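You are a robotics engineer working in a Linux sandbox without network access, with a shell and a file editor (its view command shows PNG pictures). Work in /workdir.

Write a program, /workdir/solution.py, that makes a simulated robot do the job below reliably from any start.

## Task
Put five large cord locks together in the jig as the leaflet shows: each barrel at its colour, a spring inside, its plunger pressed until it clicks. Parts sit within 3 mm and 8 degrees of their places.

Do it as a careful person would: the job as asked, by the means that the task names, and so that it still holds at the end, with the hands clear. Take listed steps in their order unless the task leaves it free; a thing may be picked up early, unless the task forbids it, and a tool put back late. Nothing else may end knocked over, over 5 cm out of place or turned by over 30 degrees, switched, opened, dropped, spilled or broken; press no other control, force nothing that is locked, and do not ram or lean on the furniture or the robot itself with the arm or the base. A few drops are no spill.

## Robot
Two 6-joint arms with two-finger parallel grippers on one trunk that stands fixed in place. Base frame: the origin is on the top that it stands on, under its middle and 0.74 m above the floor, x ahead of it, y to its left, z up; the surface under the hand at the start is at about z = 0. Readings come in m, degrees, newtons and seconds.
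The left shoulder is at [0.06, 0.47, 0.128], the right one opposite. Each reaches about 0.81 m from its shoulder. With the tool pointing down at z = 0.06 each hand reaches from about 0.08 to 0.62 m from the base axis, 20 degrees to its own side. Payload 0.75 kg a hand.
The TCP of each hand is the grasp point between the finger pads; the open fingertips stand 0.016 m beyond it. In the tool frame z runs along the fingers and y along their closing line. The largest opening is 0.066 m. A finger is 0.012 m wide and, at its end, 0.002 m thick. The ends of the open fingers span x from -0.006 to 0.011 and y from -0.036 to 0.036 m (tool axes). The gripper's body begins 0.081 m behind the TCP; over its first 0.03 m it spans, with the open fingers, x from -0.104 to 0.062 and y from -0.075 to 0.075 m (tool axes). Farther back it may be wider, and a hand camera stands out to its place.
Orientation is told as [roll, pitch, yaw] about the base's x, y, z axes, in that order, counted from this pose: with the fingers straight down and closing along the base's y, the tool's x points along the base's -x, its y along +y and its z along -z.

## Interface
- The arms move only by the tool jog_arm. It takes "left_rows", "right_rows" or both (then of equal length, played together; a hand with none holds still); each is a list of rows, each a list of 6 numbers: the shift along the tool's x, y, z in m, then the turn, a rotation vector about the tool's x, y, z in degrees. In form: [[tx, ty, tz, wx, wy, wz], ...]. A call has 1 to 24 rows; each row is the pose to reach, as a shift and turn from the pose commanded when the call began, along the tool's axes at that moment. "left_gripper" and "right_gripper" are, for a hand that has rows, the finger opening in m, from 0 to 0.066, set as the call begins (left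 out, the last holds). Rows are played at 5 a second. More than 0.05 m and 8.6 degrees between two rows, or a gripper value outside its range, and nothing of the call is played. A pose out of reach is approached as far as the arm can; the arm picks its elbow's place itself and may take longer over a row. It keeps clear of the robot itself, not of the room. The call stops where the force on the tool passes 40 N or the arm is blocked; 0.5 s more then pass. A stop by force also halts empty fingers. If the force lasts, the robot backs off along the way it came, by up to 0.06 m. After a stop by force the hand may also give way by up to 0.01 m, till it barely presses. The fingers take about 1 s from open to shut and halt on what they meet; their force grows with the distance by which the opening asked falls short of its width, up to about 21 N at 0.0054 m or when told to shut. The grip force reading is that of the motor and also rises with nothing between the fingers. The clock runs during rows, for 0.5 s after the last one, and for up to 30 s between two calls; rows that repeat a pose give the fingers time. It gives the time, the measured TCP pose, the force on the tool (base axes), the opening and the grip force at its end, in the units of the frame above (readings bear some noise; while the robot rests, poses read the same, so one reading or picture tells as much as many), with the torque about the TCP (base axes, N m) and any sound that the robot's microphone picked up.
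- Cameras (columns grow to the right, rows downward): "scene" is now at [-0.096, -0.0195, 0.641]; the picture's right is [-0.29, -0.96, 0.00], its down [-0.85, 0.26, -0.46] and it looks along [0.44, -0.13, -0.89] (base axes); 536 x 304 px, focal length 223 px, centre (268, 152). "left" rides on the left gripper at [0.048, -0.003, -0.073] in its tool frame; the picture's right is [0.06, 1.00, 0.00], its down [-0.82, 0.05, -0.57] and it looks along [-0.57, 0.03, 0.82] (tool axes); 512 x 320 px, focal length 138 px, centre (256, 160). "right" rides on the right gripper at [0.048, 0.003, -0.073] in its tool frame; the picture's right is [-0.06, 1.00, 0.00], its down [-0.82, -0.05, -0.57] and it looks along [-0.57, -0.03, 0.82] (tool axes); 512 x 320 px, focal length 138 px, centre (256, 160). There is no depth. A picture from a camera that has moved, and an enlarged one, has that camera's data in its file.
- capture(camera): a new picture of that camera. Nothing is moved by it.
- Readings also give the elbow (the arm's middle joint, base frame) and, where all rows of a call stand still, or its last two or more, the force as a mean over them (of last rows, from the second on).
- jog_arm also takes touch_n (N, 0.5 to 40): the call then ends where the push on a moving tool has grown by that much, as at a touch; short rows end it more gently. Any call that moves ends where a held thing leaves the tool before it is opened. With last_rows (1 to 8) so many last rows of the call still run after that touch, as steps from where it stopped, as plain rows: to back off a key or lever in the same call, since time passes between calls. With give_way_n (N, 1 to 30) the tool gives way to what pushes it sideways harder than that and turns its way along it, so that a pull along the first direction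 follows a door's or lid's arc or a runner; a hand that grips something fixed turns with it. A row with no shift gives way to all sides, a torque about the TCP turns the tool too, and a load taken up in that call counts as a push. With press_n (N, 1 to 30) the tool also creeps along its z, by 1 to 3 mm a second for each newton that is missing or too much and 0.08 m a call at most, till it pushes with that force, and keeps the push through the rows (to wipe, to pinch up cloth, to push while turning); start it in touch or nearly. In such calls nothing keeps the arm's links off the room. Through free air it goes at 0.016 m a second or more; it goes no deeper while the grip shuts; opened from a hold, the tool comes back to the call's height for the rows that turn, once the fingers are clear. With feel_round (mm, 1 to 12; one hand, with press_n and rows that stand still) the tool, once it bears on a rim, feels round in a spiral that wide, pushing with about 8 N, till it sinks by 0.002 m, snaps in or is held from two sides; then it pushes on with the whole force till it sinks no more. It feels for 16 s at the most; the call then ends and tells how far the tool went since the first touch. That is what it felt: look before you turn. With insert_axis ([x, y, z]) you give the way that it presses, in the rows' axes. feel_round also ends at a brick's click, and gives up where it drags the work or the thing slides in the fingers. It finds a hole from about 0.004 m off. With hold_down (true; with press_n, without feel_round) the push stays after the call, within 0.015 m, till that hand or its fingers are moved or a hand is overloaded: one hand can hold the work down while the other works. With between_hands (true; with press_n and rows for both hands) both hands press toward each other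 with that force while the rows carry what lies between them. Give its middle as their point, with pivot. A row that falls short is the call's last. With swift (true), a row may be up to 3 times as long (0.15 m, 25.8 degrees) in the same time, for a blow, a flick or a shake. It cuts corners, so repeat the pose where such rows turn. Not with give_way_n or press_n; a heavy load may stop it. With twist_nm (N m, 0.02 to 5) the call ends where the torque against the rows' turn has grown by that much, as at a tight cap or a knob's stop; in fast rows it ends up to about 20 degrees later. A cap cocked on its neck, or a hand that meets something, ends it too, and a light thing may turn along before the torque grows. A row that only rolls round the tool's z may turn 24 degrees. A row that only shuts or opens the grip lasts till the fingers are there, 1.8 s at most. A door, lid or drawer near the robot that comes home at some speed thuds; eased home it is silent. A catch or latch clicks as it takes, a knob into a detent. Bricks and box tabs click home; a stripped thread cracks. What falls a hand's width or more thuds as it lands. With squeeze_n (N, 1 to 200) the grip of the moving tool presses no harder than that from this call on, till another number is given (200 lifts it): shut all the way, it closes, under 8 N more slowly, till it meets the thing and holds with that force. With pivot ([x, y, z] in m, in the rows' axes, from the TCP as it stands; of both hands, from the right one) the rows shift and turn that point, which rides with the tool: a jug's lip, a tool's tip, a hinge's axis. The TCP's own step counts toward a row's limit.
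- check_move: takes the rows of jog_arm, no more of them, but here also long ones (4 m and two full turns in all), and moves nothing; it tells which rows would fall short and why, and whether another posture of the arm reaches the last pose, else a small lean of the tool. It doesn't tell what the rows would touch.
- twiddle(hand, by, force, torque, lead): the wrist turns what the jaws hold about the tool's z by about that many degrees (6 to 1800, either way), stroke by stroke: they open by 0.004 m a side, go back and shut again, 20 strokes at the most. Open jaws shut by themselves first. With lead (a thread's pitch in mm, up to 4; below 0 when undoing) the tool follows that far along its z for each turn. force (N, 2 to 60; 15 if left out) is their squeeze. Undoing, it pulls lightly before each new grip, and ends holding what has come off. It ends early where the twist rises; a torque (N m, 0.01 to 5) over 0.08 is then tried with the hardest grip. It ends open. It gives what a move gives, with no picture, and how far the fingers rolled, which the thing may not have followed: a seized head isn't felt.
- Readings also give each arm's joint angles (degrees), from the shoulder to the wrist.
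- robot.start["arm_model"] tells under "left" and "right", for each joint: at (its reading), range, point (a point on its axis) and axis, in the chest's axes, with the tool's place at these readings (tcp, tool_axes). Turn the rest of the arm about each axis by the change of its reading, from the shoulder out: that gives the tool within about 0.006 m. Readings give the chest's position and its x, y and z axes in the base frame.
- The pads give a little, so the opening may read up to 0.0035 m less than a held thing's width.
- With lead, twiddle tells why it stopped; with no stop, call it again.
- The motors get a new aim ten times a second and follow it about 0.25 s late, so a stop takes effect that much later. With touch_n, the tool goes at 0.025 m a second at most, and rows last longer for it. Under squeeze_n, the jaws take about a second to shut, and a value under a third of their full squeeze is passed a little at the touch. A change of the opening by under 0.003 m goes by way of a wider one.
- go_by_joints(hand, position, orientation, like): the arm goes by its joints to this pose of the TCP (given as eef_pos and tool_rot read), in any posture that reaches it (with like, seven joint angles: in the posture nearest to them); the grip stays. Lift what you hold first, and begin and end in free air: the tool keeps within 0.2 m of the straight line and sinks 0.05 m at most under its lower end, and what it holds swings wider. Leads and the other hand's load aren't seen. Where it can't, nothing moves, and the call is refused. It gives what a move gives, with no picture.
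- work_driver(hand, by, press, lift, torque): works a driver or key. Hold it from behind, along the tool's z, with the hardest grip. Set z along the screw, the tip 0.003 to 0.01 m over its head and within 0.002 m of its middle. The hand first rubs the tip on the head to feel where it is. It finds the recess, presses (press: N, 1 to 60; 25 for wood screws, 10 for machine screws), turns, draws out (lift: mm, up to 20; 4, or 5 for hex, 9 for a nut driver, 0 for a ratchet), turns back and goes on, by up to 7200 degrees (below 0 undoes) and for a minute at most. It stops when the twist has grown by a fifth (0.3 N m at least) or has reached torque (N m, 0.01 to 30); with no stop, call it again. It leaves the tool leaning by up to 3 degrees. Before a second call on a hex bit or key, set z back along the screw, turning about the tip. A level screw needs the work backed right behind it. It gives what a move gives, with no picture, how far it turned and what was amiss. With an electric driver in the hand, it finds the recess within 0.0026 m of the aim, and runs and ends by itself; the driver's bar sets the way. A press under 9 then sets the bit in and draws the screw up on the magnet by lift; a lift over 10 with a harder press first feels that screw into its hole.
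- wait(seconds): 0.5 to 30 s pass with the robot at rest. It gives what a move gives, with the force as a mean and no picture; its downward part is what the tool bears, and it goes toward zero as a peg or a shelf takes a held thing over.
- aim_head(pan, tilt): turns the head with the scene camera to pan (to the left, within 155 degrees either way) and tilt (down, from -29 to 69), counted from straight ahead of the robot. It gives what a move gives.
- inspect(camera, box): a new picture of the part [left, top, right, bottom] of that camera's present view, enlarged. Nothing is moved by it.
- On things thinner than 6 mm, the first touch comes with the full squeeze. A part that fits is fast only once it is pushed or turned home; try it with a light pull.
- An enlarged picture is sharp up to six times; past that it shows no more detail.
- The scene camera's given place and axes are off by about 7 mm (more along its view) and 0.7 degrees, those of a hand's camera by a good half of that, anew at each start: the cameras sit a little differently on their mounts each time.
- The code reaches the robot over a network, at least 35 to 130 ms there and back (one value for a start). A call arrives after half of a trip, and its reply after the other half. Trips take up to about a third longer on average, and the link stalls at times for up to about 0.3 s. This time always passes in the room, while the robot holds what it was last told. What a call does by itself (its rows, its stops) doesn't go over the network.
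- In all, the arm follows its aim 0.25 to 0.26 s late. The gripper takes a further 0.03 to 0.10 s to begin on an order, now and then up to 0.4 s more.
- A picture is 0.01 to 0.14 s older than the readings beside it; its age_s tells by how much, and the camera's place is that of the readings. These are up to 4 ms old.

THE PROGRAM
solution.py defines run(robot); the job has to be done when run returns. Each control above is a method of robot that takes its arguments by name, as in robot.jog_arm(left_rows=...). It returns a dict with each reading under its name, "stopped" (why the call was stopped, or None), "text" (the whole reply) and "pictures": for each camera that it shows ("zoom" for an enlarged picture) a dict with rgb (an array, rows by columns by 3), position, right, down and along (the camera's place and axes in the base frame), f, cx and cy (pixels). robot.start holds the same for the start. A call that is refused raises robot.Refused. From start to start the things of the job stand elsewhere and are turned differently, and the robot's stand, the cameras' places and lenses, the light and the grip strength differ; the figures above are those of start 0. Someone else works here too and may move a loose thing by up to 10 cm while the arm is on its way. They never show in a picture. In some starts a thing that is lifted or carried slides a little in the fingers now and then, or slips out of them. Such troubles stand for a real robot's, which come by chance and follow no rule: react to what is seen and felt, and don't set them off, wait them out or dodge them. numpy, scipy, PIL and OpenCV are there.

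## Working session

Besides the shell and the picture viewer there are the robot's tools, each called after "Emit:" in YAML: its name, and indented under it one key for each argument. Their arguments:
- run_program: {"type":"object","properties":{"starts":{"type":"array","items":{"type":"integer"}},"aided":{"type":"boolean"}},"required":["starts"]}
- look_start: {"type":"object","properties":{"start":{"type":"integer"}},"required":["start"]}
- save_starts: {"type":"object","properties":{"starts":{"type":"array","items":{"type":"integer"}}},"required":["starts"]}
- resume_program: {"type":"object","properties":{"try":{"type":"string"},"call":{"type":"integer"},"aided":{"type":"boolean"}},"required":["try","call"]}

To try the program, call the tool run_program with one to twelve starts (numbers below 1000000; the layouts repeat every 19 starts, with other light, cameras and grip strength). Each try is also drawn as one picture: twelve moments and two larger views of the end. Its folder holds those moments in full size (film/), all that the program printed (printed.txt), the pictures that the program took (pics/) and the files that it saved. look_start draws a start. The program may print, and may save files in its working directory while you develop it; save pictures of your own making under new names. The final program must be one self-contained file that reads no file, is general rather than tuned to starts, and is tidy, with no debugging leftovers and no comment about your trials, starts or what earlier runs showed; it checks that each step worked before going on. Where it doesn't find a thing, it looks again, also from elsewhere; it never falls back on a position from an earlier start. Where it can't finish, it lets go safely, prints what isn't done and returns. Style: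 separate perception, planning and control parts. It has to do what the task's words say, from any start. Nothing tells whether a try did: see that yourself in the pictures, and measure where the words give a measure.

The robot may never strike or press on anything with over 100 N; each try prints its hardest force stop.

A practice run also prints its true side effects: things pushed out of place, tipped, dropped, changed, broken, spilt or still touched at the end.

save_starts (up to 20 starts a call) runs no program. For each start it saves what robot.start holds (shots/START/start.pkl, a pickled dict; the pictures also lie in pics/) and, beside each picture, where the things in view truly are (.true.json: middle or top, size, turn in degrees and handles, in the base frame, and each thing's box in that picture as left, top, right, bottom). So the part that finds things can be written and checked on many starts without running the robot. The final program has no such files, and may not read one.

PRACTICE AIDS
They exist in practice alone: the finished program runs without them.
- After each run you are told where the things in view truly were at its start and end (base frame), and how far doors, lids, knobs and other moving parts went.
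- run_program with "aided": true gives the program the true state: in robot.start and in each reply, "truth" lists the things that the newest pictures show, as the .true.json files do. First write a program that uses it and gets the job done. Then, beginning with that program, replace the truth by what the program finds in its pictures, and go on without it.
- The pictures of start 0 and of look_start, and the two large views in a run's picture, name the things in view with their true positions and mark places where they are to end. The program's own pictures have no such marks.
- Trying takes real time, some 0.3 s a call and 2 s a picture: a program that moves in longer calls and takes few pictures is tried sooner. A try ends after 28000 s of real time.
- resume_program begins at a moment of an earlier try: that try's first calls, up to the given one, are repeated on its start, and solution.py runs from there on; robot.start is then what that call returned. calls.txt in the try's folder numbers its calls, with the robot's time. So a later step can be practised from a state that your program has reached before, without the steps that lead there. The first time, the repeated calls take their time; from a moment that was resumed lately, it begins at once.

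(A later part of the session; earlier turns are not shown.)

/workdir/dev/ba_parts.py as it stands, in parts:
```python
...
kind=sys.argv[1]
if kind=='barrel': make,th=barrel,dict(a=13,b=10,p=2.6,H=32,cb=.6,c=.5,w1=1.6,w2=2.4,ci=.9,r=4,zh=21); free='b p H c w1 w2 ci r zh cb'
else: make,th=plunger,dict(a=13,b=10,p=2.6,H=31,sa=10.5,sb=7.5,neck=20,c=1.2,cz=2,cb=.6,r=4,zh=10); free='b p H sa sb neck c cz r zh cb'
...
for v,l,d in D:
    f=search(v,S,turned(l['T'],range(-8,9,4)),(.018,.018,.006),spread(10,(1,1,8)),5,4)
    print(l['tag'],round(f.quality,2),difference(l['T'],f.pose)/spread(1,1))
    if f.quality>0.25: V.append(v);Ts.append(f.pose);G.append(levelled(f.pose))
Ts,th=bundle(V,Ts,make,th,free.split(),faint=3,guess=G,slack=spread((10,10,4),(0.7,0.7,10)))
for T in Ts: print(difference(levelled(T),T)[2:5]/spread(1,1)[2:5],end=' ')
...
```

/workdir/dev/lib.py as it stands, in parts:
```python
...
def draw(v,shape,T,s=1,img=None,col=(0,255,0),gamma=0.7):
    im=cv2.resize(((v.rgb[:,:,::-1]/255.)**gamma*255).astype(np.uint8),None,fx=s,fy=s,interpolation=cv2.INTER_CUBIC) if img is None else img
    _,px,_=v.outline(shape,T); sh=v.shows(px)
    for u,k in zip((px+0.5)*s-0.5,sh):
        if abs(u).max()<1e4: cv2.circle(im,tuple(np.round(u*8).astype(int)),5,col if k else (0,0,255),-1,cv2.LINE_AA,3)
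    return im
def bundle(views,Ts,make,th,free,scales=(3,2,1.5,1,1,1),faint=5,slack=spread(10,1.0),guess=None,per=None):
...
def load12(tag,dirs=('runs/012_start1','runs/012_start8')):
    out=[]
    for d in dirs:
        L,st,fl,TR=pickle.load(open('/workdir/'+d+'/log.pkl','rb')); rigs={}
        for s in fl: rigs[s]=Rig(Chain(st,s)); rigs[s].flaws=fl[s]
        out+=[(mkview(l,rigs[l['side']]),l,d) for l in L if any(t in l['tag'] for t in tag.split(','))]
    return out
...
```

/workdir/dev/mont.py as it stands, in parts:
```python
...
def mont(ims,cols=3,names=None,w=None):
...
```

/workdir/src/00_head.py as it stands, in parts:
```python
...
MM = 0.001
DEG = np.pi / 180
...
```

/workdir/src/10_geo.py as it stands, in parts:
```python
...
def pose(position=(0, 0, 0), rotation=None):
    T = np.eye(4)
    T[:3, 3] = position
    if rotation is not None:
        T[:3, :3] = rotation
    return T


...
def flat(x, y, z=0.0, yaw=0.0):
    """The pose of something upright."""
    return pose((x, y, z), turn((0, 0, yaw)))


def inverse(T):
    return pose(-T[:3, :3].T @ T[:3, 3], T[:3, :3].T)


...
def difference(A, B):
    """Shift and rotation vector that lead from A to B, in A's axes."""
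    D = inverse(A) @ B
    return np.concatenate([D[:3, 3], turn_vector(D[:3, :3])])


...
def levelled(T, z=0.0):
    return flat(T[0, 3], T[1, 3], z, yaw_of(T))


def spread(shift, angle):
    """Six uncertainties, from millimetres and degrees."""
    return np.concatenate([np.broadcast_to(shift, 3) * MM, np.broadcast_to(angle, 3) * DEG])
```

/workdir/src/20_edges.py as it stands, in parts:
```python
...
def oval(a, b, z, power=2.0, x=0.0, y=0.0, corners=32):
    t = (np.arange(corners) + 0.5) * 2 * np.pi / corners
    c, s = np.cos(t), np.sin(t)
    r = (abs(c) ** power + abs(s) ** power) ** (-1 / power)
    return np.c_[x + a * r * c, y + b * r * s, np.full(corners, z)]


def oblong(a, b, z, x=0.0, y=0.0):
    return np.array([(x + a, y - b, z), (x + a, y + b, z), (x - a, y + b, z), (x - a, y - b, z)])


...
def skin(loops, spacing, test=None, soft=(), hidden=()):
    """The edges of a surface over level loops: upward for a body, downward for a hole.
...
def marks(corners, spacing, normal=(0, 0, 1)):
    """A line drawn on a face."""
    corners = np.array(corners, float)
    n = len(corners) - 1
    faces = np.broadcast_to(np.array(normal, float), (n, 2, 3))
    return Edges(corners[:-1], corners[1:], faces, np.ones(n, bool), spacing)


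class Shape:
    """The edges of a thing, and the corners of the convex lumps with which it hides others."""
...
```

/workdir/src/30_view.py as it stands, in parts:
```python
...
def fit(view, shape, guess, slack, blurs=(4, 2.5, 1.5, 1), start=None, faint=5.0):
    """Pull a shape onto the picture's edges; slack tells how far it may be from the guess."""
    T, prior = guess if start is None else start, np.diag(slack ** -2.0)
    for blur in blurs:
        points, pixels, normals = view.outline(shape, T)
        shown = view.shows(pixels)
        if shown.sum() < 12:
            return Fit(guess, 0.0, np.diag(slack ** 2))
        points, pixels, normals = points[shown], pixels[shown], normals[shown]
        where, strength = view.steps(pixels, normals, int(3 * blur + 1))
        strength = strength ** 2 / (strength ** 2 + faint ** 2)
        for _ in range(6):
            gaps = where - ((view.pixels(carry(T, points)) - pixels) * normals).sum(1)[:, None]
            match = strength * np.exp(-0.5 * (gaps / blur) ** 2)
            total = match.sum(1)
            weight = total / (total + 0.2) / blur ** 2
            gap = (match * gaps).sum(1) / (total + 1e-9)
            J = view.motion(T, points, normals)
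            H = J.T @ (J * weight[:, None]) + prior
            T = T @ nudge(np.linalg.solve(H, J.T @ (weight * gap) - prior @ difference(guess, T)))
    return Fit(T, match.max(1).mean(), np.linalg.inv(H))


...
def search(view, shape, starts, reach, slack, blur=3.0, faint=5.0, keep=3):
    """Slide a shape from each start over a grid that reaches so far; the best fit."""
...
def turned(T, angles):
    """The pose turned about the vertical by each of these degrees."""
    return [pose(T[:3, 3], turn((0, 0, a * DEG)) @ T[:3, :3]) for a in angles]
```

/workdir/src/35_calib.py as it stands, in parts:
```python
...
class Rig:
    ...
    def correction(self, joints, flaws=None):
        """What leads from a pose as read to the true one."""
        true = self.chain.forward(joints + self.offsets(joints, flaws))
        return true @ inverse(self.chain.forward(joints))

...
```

View /workdir/dev/a.png

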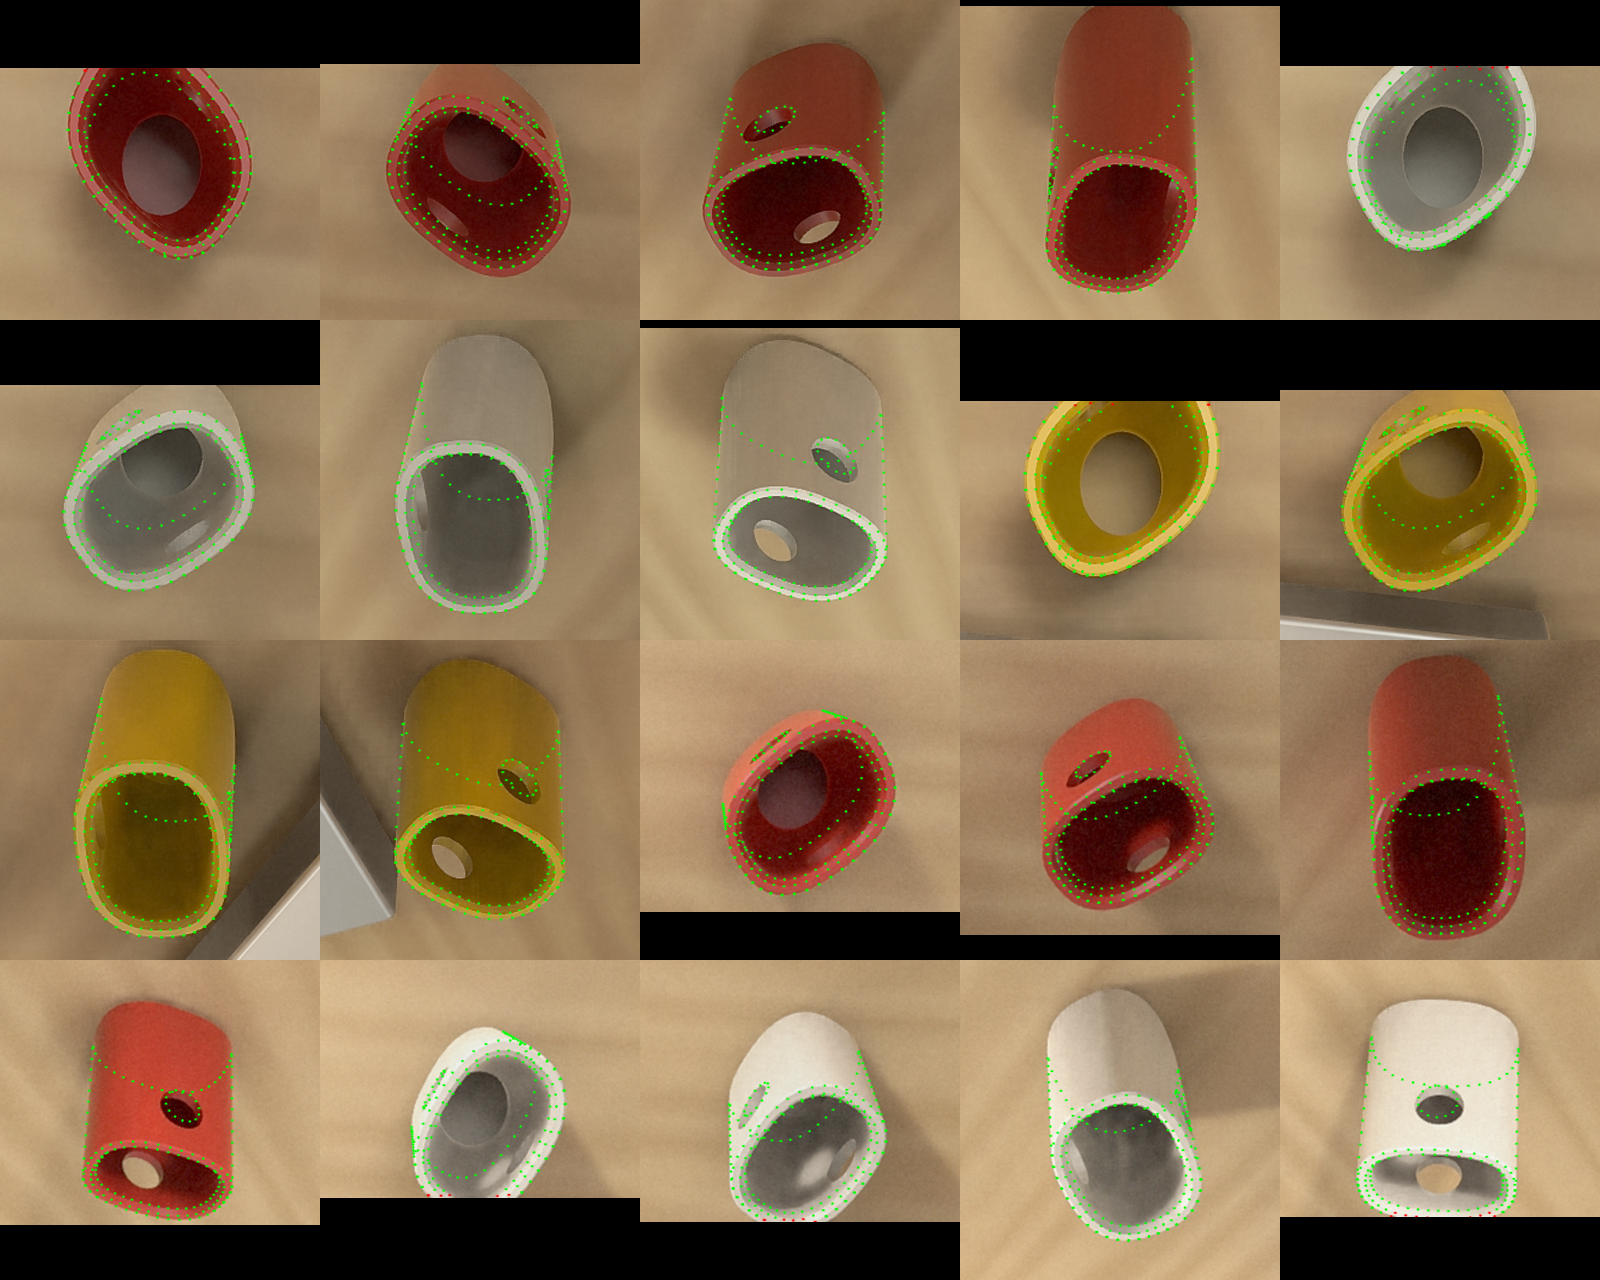

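View /workdir/dev/m.png

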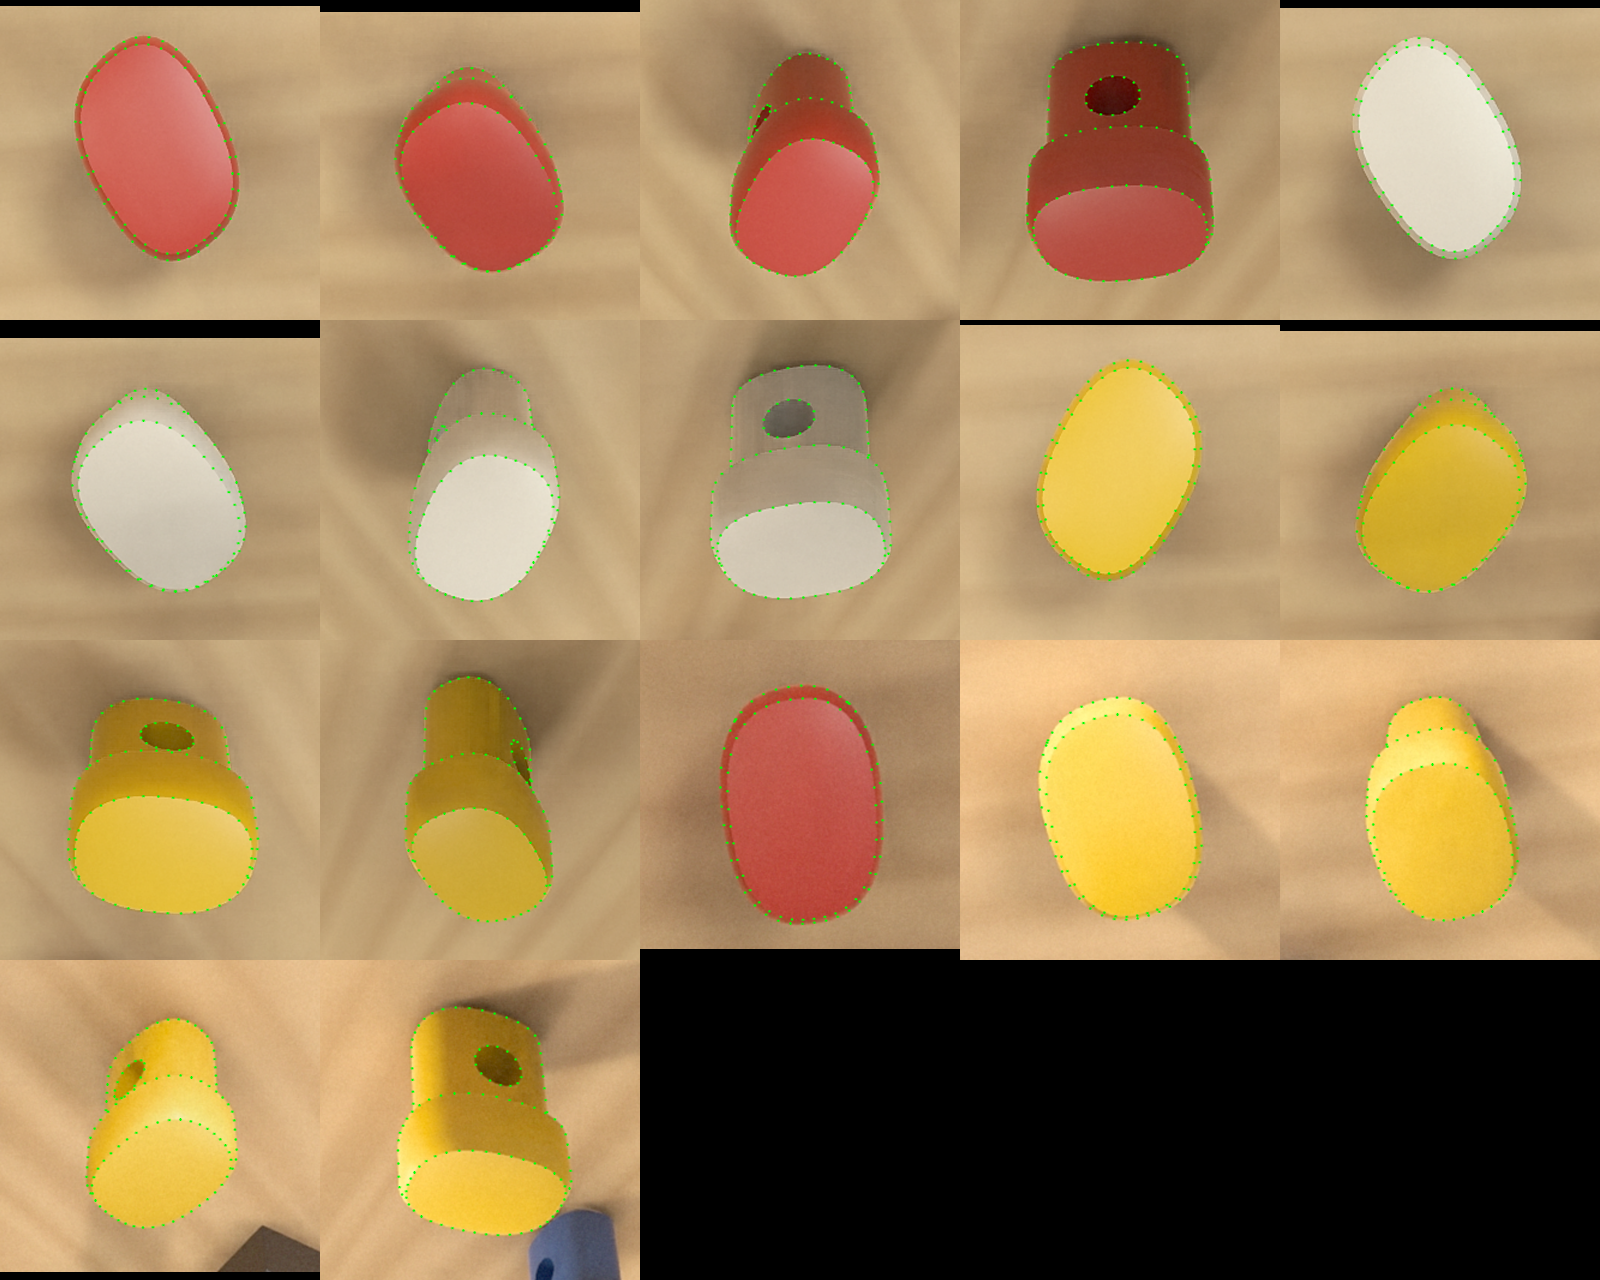

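```bash
cd /workdir; python3 - <<'E'
s=open('src/30_view.py').read()
s=s.replace("weight = total / (total + 0.2) / blur ** 2","weight = total / (total + 0.2) * min(1, 100 / len(points)) / blur ** 4")
open('src/30_view.py','w').write(s)
s=open('dev/ba_parts.py').read()
s=s.replace("dict(a=13,b=10,p=2.6,H=32,cb=.6,c=.5,w1=1.6,w2=2.4,ci=.9,r=4,zh=21); free='b p H c w1 w2 ci r zh cb'","dict(a=13,b=10,p=2.5,H=32,cb=.8,c=.4,w1=1.4,w2=2.1,ci=1.0,r=4,zh=22); free='b p H c w1 w2 ci r zh'")
s=s.replace("spread(10,(1,1,8)),5,4)","spread((10,10,1.5),(0.7,0.7,8)),5,4)").replace("(.018,.018,.006)","(.018,.018,0)").replace("faint=3,guess","scales=(1.5,1,1,1,1,.7,.7),faint=3,guess")
open('dev/ba_parts.py','w').write(s)
E
python3 dev/ba_parts.py barrel; cp dev/m.png dev/a.png
cat > dev/ba_base.py <<'E'
exec(open('/workdir/dev/lib.py').read())
def base(t):
    H=t['H']; gs=[skin([oblong(125,t['Y'],0),oblong(125,t['Y'],H)],4)]
    for x,r in ((t['x1'],t['r1']),(t['x2'],t['r2'])):
        gs.append(skin([oval(r+d,r+d,z,2,x,t['y'],20) for d,z in ((0,H),(0,t['top']-t['cz']),(-t['c'],t['top']))],2))
    return Shape(gs)
th=dict(H=16,Y=37.5,x1=-102,x2=103,r1=4,r2=6,y=0,top=38,c=1.3,cz=1.5); S=base(th)
V=[];Ts=[];G=[]
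for v,l,d in load12('base,pin'):
    T=l['T']
    if 'start1' in d and (l['side']=='right' or len(V)>0 and 0): T=flat(.264,.03,0,-93*DEG)
    fs=[search(v,S,turned(T,range(-4,5,1)),(.018,.018,0),spread((10,10,2),(0.7,0.7,3)),4,4) for T in ([l['T'],flat(.264,.03,0,-93*DEG)] if 'start1' in d else [l['T']])]
    f=max(fs,key=lambda f:f.quality)
    print(d,l['tag'],round(f.quality,2),f.pose[:3,3]/MM,difference(levelled(f.pose),f.pose)/spread(1,1))
    if f.quality>0.3: V.append(v);Ts.append(f.pose);G.append(levelled(f.pose))
Ts,th=bundle(V,Ts,base,th,'H Y x1 x2 r1 r2 y top c cz'.split(),faint=4,guess=G,slack=spread((10,10,3),(0.7,0.7,10)))
for T in Ts: print(difference(levelled(T),T)[2:5]/spread(1,1)[2:5],end=' ')
S=base(th); cv2.imwrite('dev/m.png',mont([draw(v,S,T,1) for v,T in list(zip(V,Ts))[-12:]],3))
E
python3 dev/ba_base.py
```

```text
red lock barrel 0.85 [ 6.84 -9.4   0.73 -0.05 -0.04  0.86]
red lock barrel 0.75 [ 6.68 -9.4   0.6   0.19  0.14  0.46]
red lock barrel 0.81 [ 6.5  -9.51  0.08  0.17 -0.25  0.67]
red lock barrel 0.81 [ 7.   -9.62  0.21 -0.13  0.45  0.86]
white lock barrel 0.7 [ 7.78  6.59  0.06  0.2  -0.05 -0.15]
white lock barrel 0.73 [ 7.79  6.55 -0.11 -0.12  0.09  0.12]
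white lock barrel 0.78 [ 8.03  6.76 -0.7   0.3   0.13  0.34]
white lock barrel 0.79 [ 8.    6.83 -0.66 -0.42 -0.42  0.92]
yellow lock barrel 0.78 [ 6.03  8.3   0.62  0.25  0.05 -0.18]
yellow lock barrel 0.79 [ 6.1   8.28  0.79 -0.21  0.08  0.1 ]
yellow lock barrel 0.81 [6.2  7.98 0.6  0.2  0.27 0.21]
yellow lock barrel 0.75 [ 6.59  8.82  0.21 -0.44 -0.36  0.15]
red lock barrel 0.72 [ 0.2   7.82  1.02 -0.21  0.01 -0.44]
red lock barrel 0.69 [ 0.39  7.61  0.64 -0.13 -0.15 -0.67]
red lock barrel 0.73 [ 0.1   7.65  0.9  -0.25 -0.31 -0.16]
red lock barrel 0.72 [ 0.66  7.17 -0.18  0.25  0.26  0.24]
white lock barrel 0.79 [-3.12 -6.06  0.47  0.28 -0.07  0.26]
white lock barrel 0.74 [-3.3  -5.92  0.51  0.25  0.02 -0.72]
white lock barrel 0.77 [-3.08 -5.97  0.56  0.37  0.05  0.1 ]
white lock barrel 0.75 [-3.33 -5.31 -0.36 -0.35 -0.17 -0.26]
yellow lock barrel 0.77 [-6.36 -0.96  1.77  0.12 -0.17 -0.68]
yellow lock barrel 0.76 [-6.   -0.7   1.43  0.2   0.04 -0.11]
yellow lock barrel 0.75 [-6.48 -1.4   1.45  0.3  -0.16  0.06]
yellow lock barrel 0.76 [-6.16 -0.84 -0.38 -0.3   0.04 -0.51]
1.5 0.489 {'b': 9.99, 'p': 2.52, 'H': 32.07, 'c': 0.06, 'w1': 1.31, 'w2': 2.04, 'ci': 1.08, 'r': 3.76, 'zh': 22.58}
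1 0.431 {'b': 10.0, 'p': 2.52, 'H': 31.76, 'c': 0.09, 'w1': 1.31, 'w2': 2.05, 'ci': 1.06, 'r': 3.92, 'zh': 22.95}
1 0.415 {'b': 10.01, 'p': 2.52, 'H': 31.7, 'c': 0.1, 'w1': 1.31, 'w2': 2.05, 'ci': 1.05, 'r': 3.96, 'zh': 22.98}
1 0.41 {'b': 10.01, 'p': 2.52, 'H': 31.7, 'c': 0.1, 'w1': 1.31, 'w2': 2.05, 'ci': 1.06, 'r': 3.96, 'zh': 22.98}
1 0.413 {'b': 10.01, 'p': 2.52, 'H': 31.7, 'c': 0.1, 'w1': 1.31, 'w2': 2.05, 'ci': 1.05, 'r': 3.96, 'zh': 22.99}
0.7 0.378 {'b': 10.01, 'p': 2.52, 'H': 31.6, 'c': 0.13, 'w1': 1.32, 'w2': 2.05, 'ci': 1.06, 'r': 3.96, 'zh': 22.89}
0.7 0.376 {'b': 10.01, 'p': 2.52, 'H': 31.6, 'c': 0.15, 'w1': 1.32, 'w2': 2.05, 'ci': 1.07, 'r': 3.96, 'zh': 22.9}
sd [0.01 0.01 0.06 0.01 0.01 0.01 0.02 0.02 0.06]
[ 0.14  0.15 -0.14] [ 0.05 -0.33 -0.17] [-0.37 -0.56  0.17] [ 0.13  0.11 -0.25] [-0.38  0.45  0.  ] [-0.56  0.15 -0.13] [-1.12  0.07 -0.6 ] [-0.82  0.41  0.08] [-0.02  0.61  0.03] [ 0.18  0.39 -0.29] [ 0.19  0.06 -0.48] [0.19 0.34 0.17] [ 0.51 -0.47 -0.09] [ 0.23 -0.73  0.04] [ 0.57 -0.4   0.43] [-0.07 -0.72 -0.08] [-0.26  0.67 -0.21] [ 0.27  0.71 -0.45] [ 0.4   0.06 -0.64] [-0.2   0.64 -0.25] [ 1.4   0.15 -0.45] [ 1.09  0.03 -0.63] [ 1.1  -0.54 -0.49] [-0.07  0.17 -0.65] runs/012_start1 base 0.69 [331.26   6.04  -1.74] [ 0.    0.   -1.74 -0.17 -0.15 -0.  ]
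runs/012_start1 base 0.58 [257.13   6.48  -1.56] [ 0.    0.   -1.56 -0.32  0.35  0.  ]
runs/012_start1 pin 0.75 [332.76   5.71  -2.29] [ 0.    0.   -2.29  0.38  0.52 -0.  ]
runs/012_start1 base 0.78 [330.54   4.77  -1.32] [ 0.    0.   -1.32 -0.42 -0.21 -0.  ]
runs/012_start1 pin 0.72 [331.08   5.22  -2.45] [ 0.    0.   -2.45  0.    0.69 -0.  ]
runs/012_start1 base 0.87 [253.53  19.19   0.01] [ 0.    0.    0.01 -0.    0.03  0.  ]
runs/012_start1 pin 0.06 [335.21  24.28   0.01] [ 0.    0.    0.01 -0.18 -0.2  -0.  ]
runs/012_start1 base 0.9 [253.72  29.97  -0.25] [ 0.    0.   -0.25 -0.57 -0.05 -0.  ]
runs/012_start1 base 0.91 [254.34  31.07   0.06] [ 0.    0.    0.06 -0.01  0.01  0.  ]
runs/012_start1 pin 0.09 [334.16 -13.01   0.  ] [ 0.    0.    0.    0.    0.01 -0.  ]
runs/012_start1 base 0.78 [252.65  32.37  -0.82] [ 0.    0.   -0.82 -0.2   0.69  0.  ]
runs/012_start1 pin 0.81 [254.27  30.48   1.28] [ 0.    0.    1.28  1.22 -0.04  0.  ]
runs/012_start1 base 0.83 [253.04  11.97   0.  ] [ 0.    0.    0.    0.   -0.02  0.  ]
runs/012_start1 pin 0.13 [358.22 -12.77  -1.49] [ 0.    0.   -1.49 -0.52 -0.43 -0.  ]
runs/012_start8 base 0.67 [295.1  -41.96  -0.24] [ 0.    0.   -0.24  0.    0.53 -0.  ]
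runs/012_start8 base 0.69 [295.92 -41.87  -0.85] [ 0.    0.   -0.85  0.54 -0.22  0.  ]
runs/012_start8 pin 0.59 [296.81 -41.2   -1.74] [ 0.    0.   -1.74  0.77  0.85 -0.01]
runs/012_start8 base 0.75 [295.11 -42.46   0.11] [ 0.    0.    0.11  0.07 -0.23  0.  ]
runs/012_start8 pin 0.82 [295.16 -43.07   1.94] [ 0.    0.    1.94  0.43 -1.33  0.  ]
runs/012_start8 base 0.69 [295.43 -41.57   1.1 ] [ 0.    0.    1.1  -0.54  0.1   0.  ]
runs/012_start8 pin 0.6 [296.55 -41.19  -0.38] [ 0.    0.   -0.38 -0.24  0.64  0.  ]
runs/012_start8 base 0.74 [295.57 -43.75  -0.15] [ 0.    0.   -0.15 -0.12  1.06  0.  ]
runs/012_start8 base 0.61 [296.2  -42.97  -0.45] [ 0.    0.   -0.45 -0.07  0.46  0.  ]
runs/012_start8 pin 0.64 [296.03 -43.37  -1.09] [ 0.    0.   -1.09  0.53 -0.42  0.  ]
runs/012_start8 base 0.79 [296.24 -41.12  -0.22] [ 0.    0.   -0.22 -0.08  0.46  0.  ]
runs/012_start8 pin 0.65 [296.93 -41.08   1.09] [ 0.    0.    1.09 -0.05  1.22  0.  ]
runs/012_start8 base 0.7 [296.49 -42.97   1.33] [ 0.    0.    1.33 -0.31  0.46  0.  ]
runs/012_start8 pin 0.55 [297.55 -43.63   0.25] [ 0.    0.    0.25  0.03  0.36 -0.  ]
runs/012_start8 base 0.64 [294.01 -44.79  -0.92] [ 0.    0.   -0.92  0.47  0.39 -0.  ]
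3 0.686 {'H': 16.67, 'Y': 37.31, 'x1': -101.43, 'x2': 103.54, 'r1': 3.84, 'r2': 5.84, 'y': 0.1, 'top': 37.31, 'c': 0.97, 'cz': 1.79}
2 0.471 {'H': 16.51, 'Y': 37.05, 'x1': -101.47, 'x2': 103.65, 'r1': 3.91, 'r2': 5.92, 'y': 0.12, 'top': 36.86, 'c': 1.2, 'cz': 1.93}
1.5 0.394 {'H': 16.24, 'Y': 36.94, 'x1': -101.55, 'x2': 103.7, 'r1': 3.96, 'r2': 5.96, 'y': 0.05, 'top': 36.51, 'c': 1.36, 'cz': 1.84}
1 0.359 {'H': 16.41, 'Y': 36.86, 'x1': -101.63, 'x2': 103.74, 'r1': 3.99, 'r2': 6.0, 'y': -0.03, 'top': 36.57, 'c': 1.47, 'cz': 1.65}
1 0.345 {'H': 16.66, 'Y': 36.83, 'x1': -101.63, 'x2': 103.75, 'r1': 4.0, 'r2': 6.0, 'y': -0.08, 'top': 36.85, 'c': 1.48, 'cz': 1.64}
1 0.343 {'H': 16.75, 'Y': 36.82, 'x1': -101.6, 'x2': 103.75, 'r1': 4.0, 'r2': 6.01, 'y': -0.1, 'top': 36.98, 'c': 1.48, 'cz': 1.64}
sd [0.07 0.02 0.04 0.04 0.01 0.02 0.03 0.09 0.02 0.05]
[-1.3  -0.3   0.22] [ 0.12 -0.29 -0.06] [ 0.57 -0.49  0.22] [-0.69 -0.55  0.09] [0.43 0.16 0.  ] [0.01 0.   0.  ] [-0.9  -0.96 -0.06] [-0.1  -0.03 -0.01] [ 0.4  -0.11 -0.  ] [0.92 0.63 0.38] [ 0.01 -0.   -0.  ] [-0.56  0.73 -0.23] [ 0.62 -0.24  0.46] [ 0.84 -0.41  0.33] [ 1.53 -0.54  0.28] [ 2.25 -0.06 -0.22] [ 0.51 -0.04 -0.12] [-0.09  0.05  0.1 ] [ 0.24  0.33 -0.14] [ 1.03 -0.24 -0.22] [ 1.96 -0.62  0.26] [ 1.2  -0.24 -0.13] [1.62 0.05 0.04] [ 1.01 -0.36  0.1 ] [ 1.19 -0.16 -0.07] [ 0.05  0.52 -0.2 ] 
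```

View /workdir/dev/m.png

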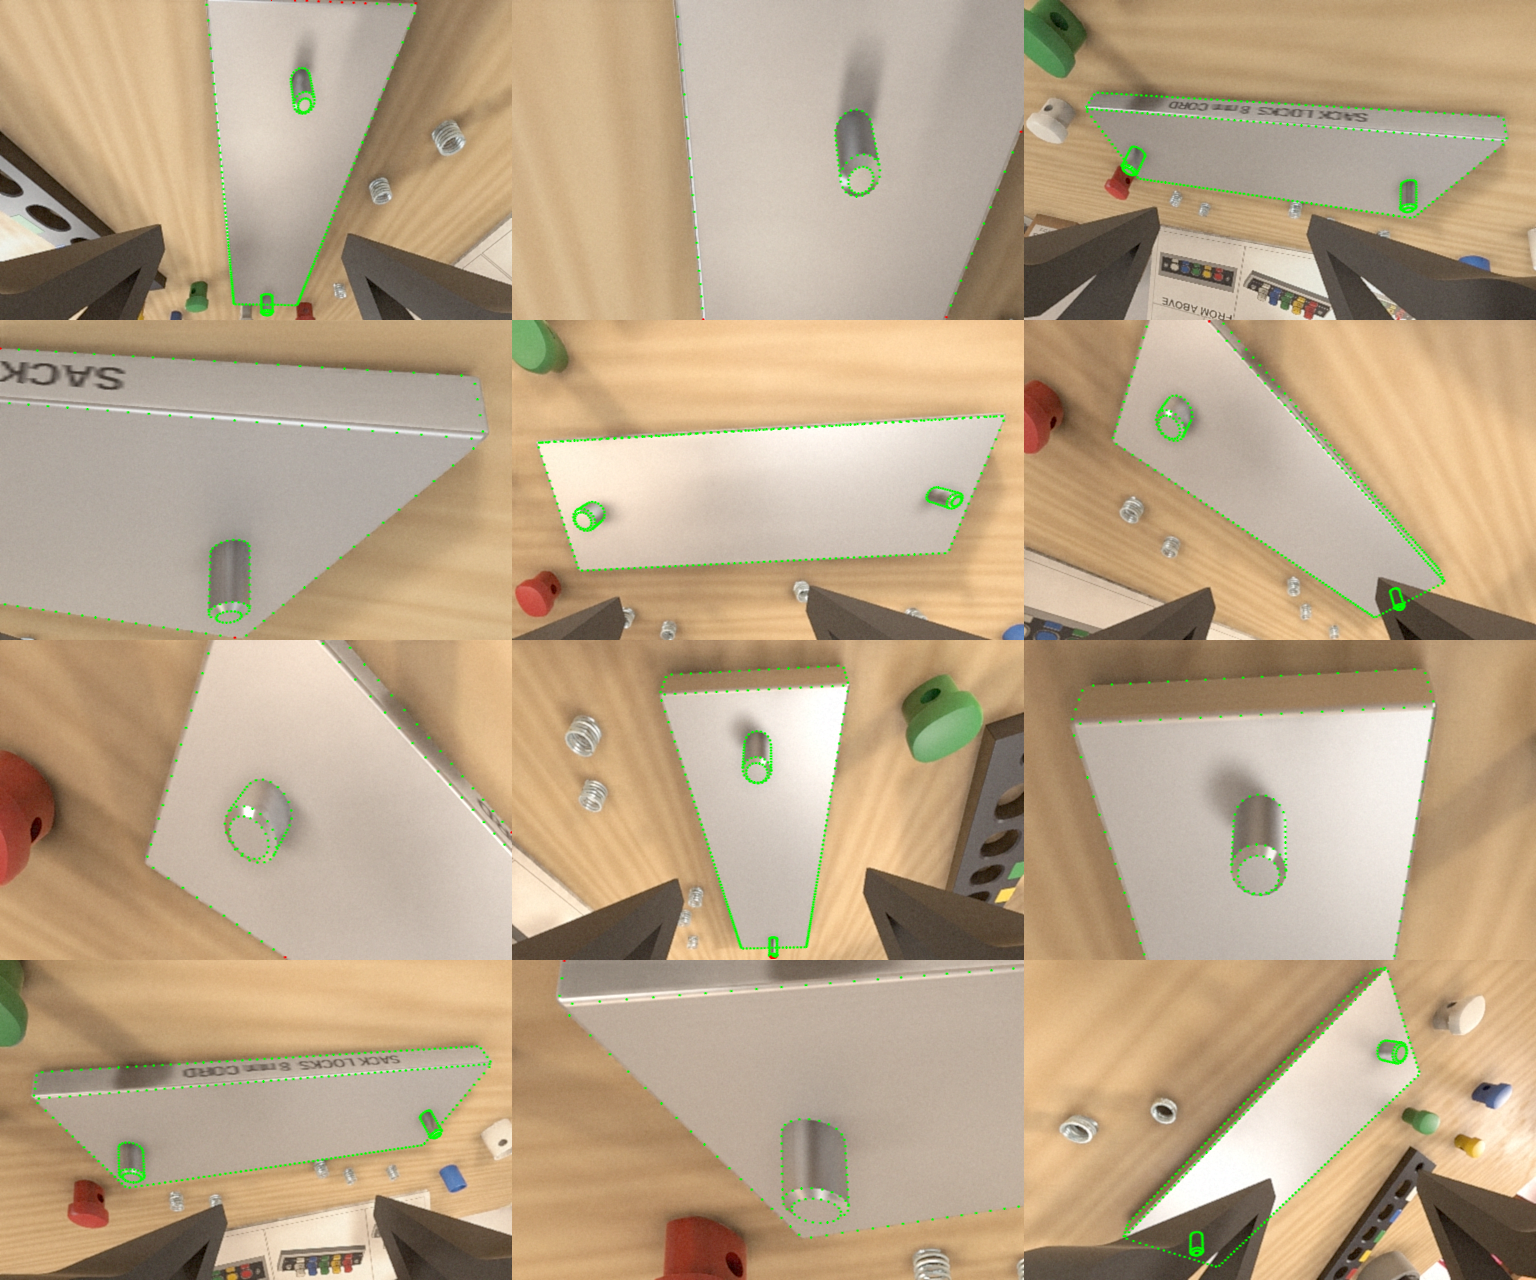

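```bash
cd /workdir; python3 - <<'E'
s=open('dev/ba_base.py').read()
s=s.replace("gs=[skin([oblong(125,t['Y'],0),oblong(125,t['Y'],H)],4)]","e=t['e']; gs=[skin([oblong(t['X']+d,t['Y']+d,z) for d,z in ((-t['e0'],0),(0,t['e0']),(0,H-e),(-e,H))],4,soft=(0,1,2,3))]")
s=s.replace("th=dict(H=16,Y=37.5,x1=-102,x2=103,r1=4,r2=6,y=0,top=38,c=1.3,cz=1.5)","th=dict(H=18,X=125.2,e=.7,e0=.7,Y=37.3,x1=-101.2,x2=103.2,r1=4,r2=6,y=0,top=38,c=1.5,cz=1.6)")
s=s.replace("'H Y x1 x2 r1 r2 y top c cz'","'H X Y e x1 r1 r2 y top c cz'").replace("    print(d,l","    0 and print(d,l")
open('dev/ba_base.py','w').write(s)
E
python3 dev/ba_base.py
cat > dev/ba_fing.py <<'E'
exec(open('/workdir/dev/lib.py').read())
def fingers(t,w):
    gs=[]
    for s in (-1,1):
        m=lambda x,y,z:(x,s*(y+w/2),z)
        a=m(t['ax'],t['ay'],t['az']); b=m(t['bx'],t['ay'],t['az']); c=m(t['cx'],t['cy'],-14); 
        o=m(t['ax'],t['oy'],t['az']); d=m(t['dx'],t['dy'],-6)
        for p,q,sp in ((a,b,1),(b,c,2),(o,d,1.5)):
            gs.append(marks([p,q],sp,(0,0,-1)))
    return Shape(gs)
th=dict(ax=6,bx=-6,ay=0,az=16,oy=2,cx=-11,cy=0.5,dx=10,dy=16)
V=[];Ts=[];G=[];per=[]
for v,l,d in load12('fingers'):
    T=v.rig.correction(v.joints)@v.read@inverse(l['mount']); w=l['width']/MM
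    f=fit(v,fingers(th,w),T,spread(2,.4),(12,8,5,3,2))
    print(d,l['side'],w,round(f.quality,2),difference(T,f.pose)/spread(1,1))
    V.append(v);Ts.append(f.pose);G.append(T);per.append(w)
Ts,th=bundle(V,Ts,fingers,th,'ax bx ay oy cx cy dx dy'.split(),scales=(6,4,3,2,1.5,1,1),faint=8,guess=G,slack=spread((1,1,2),.3),per=per)
for T,g in zip(Ts,G): print(difference(g,T)/spread(1,1))
cv2.imwrite('dev/m.png',mont([draw(v,fingers(th,w),T,1.5,gamma=.5) for v,T,w in list(zip(V,Ts,per))[:6]],2))
E
python3 dev/ba_fing.py
```

```text
3 0.686 {'H': 17.77, 'X': 124.66, 'Y': 37.15, 'e': 0.44, 'x1': -100.87, 'r1': 3.85, 'r2': 5.83, 'y': -0.06, 'top': 37.72, 'c': 1.02, 'cz': 1.67}
2 0.472 {'H': 17.38, 'X': 124.59, 'Y': 36.97, 'e': 0.56, 'x1': -100.9, 'r1': 3.9, 'r2': 5.91, 'y': -0.06, 'top': 37.39, 'c': 1.24, 'cz': 1.81}
1.5 0.375 {'H': 17.0, 'X': 124.64, 'Y': 36.94, 'e': 0.71, 'x1': -101.01, 'r1': 3.96, 'r2': 5.97, 'y': -0.1, 'top': 37.02, 'c': 1.39, 'cz': 1.77}
1 0.334 {'H': 16.98, 'X': 124.69, 'Y': 36.9, 'e': 0.79, 'x1': -101.06, 'r1': 3.99, 'r2': 6.0, 'y': -0.18, 'top': 36.95, 'c': 1.49, 'cz': 1.62}
1 0.33 {'H': 17.0, 'X': 124.68, 'Y': 36.87, 'e': 0.79, 'x1': -101.07, 'r1': 3.99, 'r2': 6.0, 'y': -0.19, 'top': 36.96, 'c': 1.49, 'cz': 1.62}
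1 0.33 {'H': 17.0, 'X': 124.68, 'Y': 36.85, 'e': 0.78, 'x1': -101.07, 'r1': 3.99, 'r2': 6.0, 'y': -0.19, 'top': 36.96, 'c': 1.49, 'cz': 1.61}
sd [0.11 0.07 0.04 0.1  0.08 0.01 0.02 0.05 0.1  0.02 0.06]
[ 2.67 -0.03 -0.07] [ 1.93 -0.66  0.04] [ 1.48 -0.44  0.07] [-0.34 -0.75  0.  ] [-0.01 -0.   -0.  ] [0.04 0.   0.  ] [-0.13  0.02 -0.04] [ 0.22 -0.03  0.02] [ 1.09 -0.46  0.02] [-0.07 -0.08 -0.02] [ 0.09  0.   -0.01] [ 0.2   0.65 -0.37] [ 1.31 -0.03  0.36] [ 2.2  -0.14  0.07] [ 1.72 -0.35  0.15] [ 2.46 -0.04 -0.08] [ 1.1   0.29 -0.06] [0.9  0.03 0.17] [1.02 0.33 0.  ] [ 1.89 -0.07 -0.08] [ 1.99 -0.36 -0.3 ] [ 1.52 -0.25 -0.08] [ 2.02 -0.07  0.07] [ 1.65 -0.02 -0.03] [ 1.86 -0.08 -0.11] [ 0.84  0.27 -0.14] runs/012_start1 left 66.0 0.74 [ 3.81  0.44 -1.38 -0.1   0.04  0.21]
runs/012_start1 left 45.1 0.71 [ 3.61  0.33 -1.22 -0.2   0.1   0.14]
runs/012_start1 left 25.0 0.68 [ 3.29  0.35 -0.74 -0.14  0.13  0.07]
runs/012_start1 left 8.0 0.67 [ 2.63  0.57  0.4  -0.03  0.15  0.01]
runs/012_start1 right 66.0 0.71 [ 1.59  0.06 -3.3  -0.1   0.04  0.34]
runs/012_start1 right 45.1 0.67 [ 1.32 -0.12 -2.94 -0.18  0.11  0.25]
runs/012_start1 right 25.0 0.61 [ 0.93 -0.09 -2.34 -0.11  0.14  0.15]
runs/012_start1 right 8.0 0.61 [ 0.21 -0.15 -0.71 -0.04  0.14  0.06]
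runs/012_start8 left 65.9 0.68 [ 1.91  0.83 -2.01  0.06  0.07 -0.23]
runs/012_start8 left 45.1 0.64 [ 1.69  0.68 -1.85 -0.01  0.09 -0.18]
runs/012_start8 left 25.0 0.63 [ 1.33  0.75 -1.43  0.    0.14 -0.11]
runs/012_start8 left 8.0 0.62 [ 0.72  0.91 -0.45  0.02  0.17 -0.05]
runs/012_start8 right 65.9 0.67 [ 1.89 -0.25 -2.07  0.16  0.1  -0.04]
runs/012_start8 right 45.1 0.65 [ 1.84 -0.62 -2.31  0.07  0.13 -0.01]
runs/012_start8 right 25.0 0.61 [ 1.19 -0.87 -1.26 -0.05  0.15  0.02]
runs/012_start8 right 8.0 0.54 [ 0.4  -0.77 -0.25 -0.02  0.15  0.03]
6 1.003 {'ax': 7.2, 'bx': -2.36, 'ay': 0.25, 'oy': 2.66, 'cx': -13.05, 'cy': 3.38, 'dx': 11.34, 'dy': 14.51}
4 0.557 {'ax': 7.3, 'bx': -2.07, 'ay': 0.12, 'oy': 3.16, 'cx': -13.68, 'cy': 3.45, 'dx': 12.22, 'dy': 12.02}
3 0.396 {'ax': 7.63, 'bx': -1.99, 'ay': 0.07, 'oy': 2.64, 'cx': -12.98, 'cy': 3.15, 'dx': 12.69, 'dy': 10.78}
2 0.257 {'ax': 8.04, 'bx': -1.86, 'ay': 0.02, 'oy': 1.89, 'cx': -12.39, 'cy': 2.92, 'dx': 12.74, 'dy': 10.81}
1.5 0.217 {'ax': 8.09, 'bx': -1.82, 'ay': 0.01, 'oy': 1.91, 'cx': -12.42, 'cy': 2.93, 'dx': 12.63, 'dy': 11.19}
1 0.175 {'ax': 7.92, 'bx': -1.82, 'ay': -0.0, 'oy': 2.41, 'cx': -12.59, 'cy': 2.99, 'dx': 12.46, 'dy': 11.71}
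1 0.174 {'ax': 7.92, 'bx': -1.83, 'ay': -0.0, 'oy': 2.41, 'cx': -12.6, 'cy': 2.99, 'dx': 12.45, 'dy': 11.73}
sd [0.3  0.27 0.04 0.51 0.31 0.07 0.29 0.51]
[ 1.58  0.6  -0.1  -0.02  0.02  0.37]
[ 1.43  0.6   0.25 -0.01 -0.    0.36]
[ 1.35  0.58  0.38 -0.04 -0.03  0.28]
[ 0.77  0.61  1.7  -0.07 -0.06  0.1 ]
[-0.54 -0.11 -2.39 -0.26  0.09  0.27]
[-0.67 -0.12 -2.11 -0.28  0.04  0.23]
[-0.76 -0.13 -1.93 -0.26  0.03  0.18]
[-1.23 -0.19 -0.82 -0.23 -0.03  0.16]
[-0.26  0.95 -0.83  0.23  0.04 -0.24]
[-0.44  0.95 -0.46  0.24  0.   -0.21]
[-0.42  0.94 -0.6   0.23 -0.04 -0.17]
[-0.56  0.95 -0.39  0.19 -0.06 -0.14]
[ 0.29 -0.8  -1.81 -0.05 -0.01 -0.21]
[ 0.04 -0.8  -1.36  0.03  0.02 -0.17]
[ 0.01 -0.8  -1.33  0.02 -0.03 -0.1 ]
[-0.58 -0.82 -0.15 -0.04  0.05  0.06]
```

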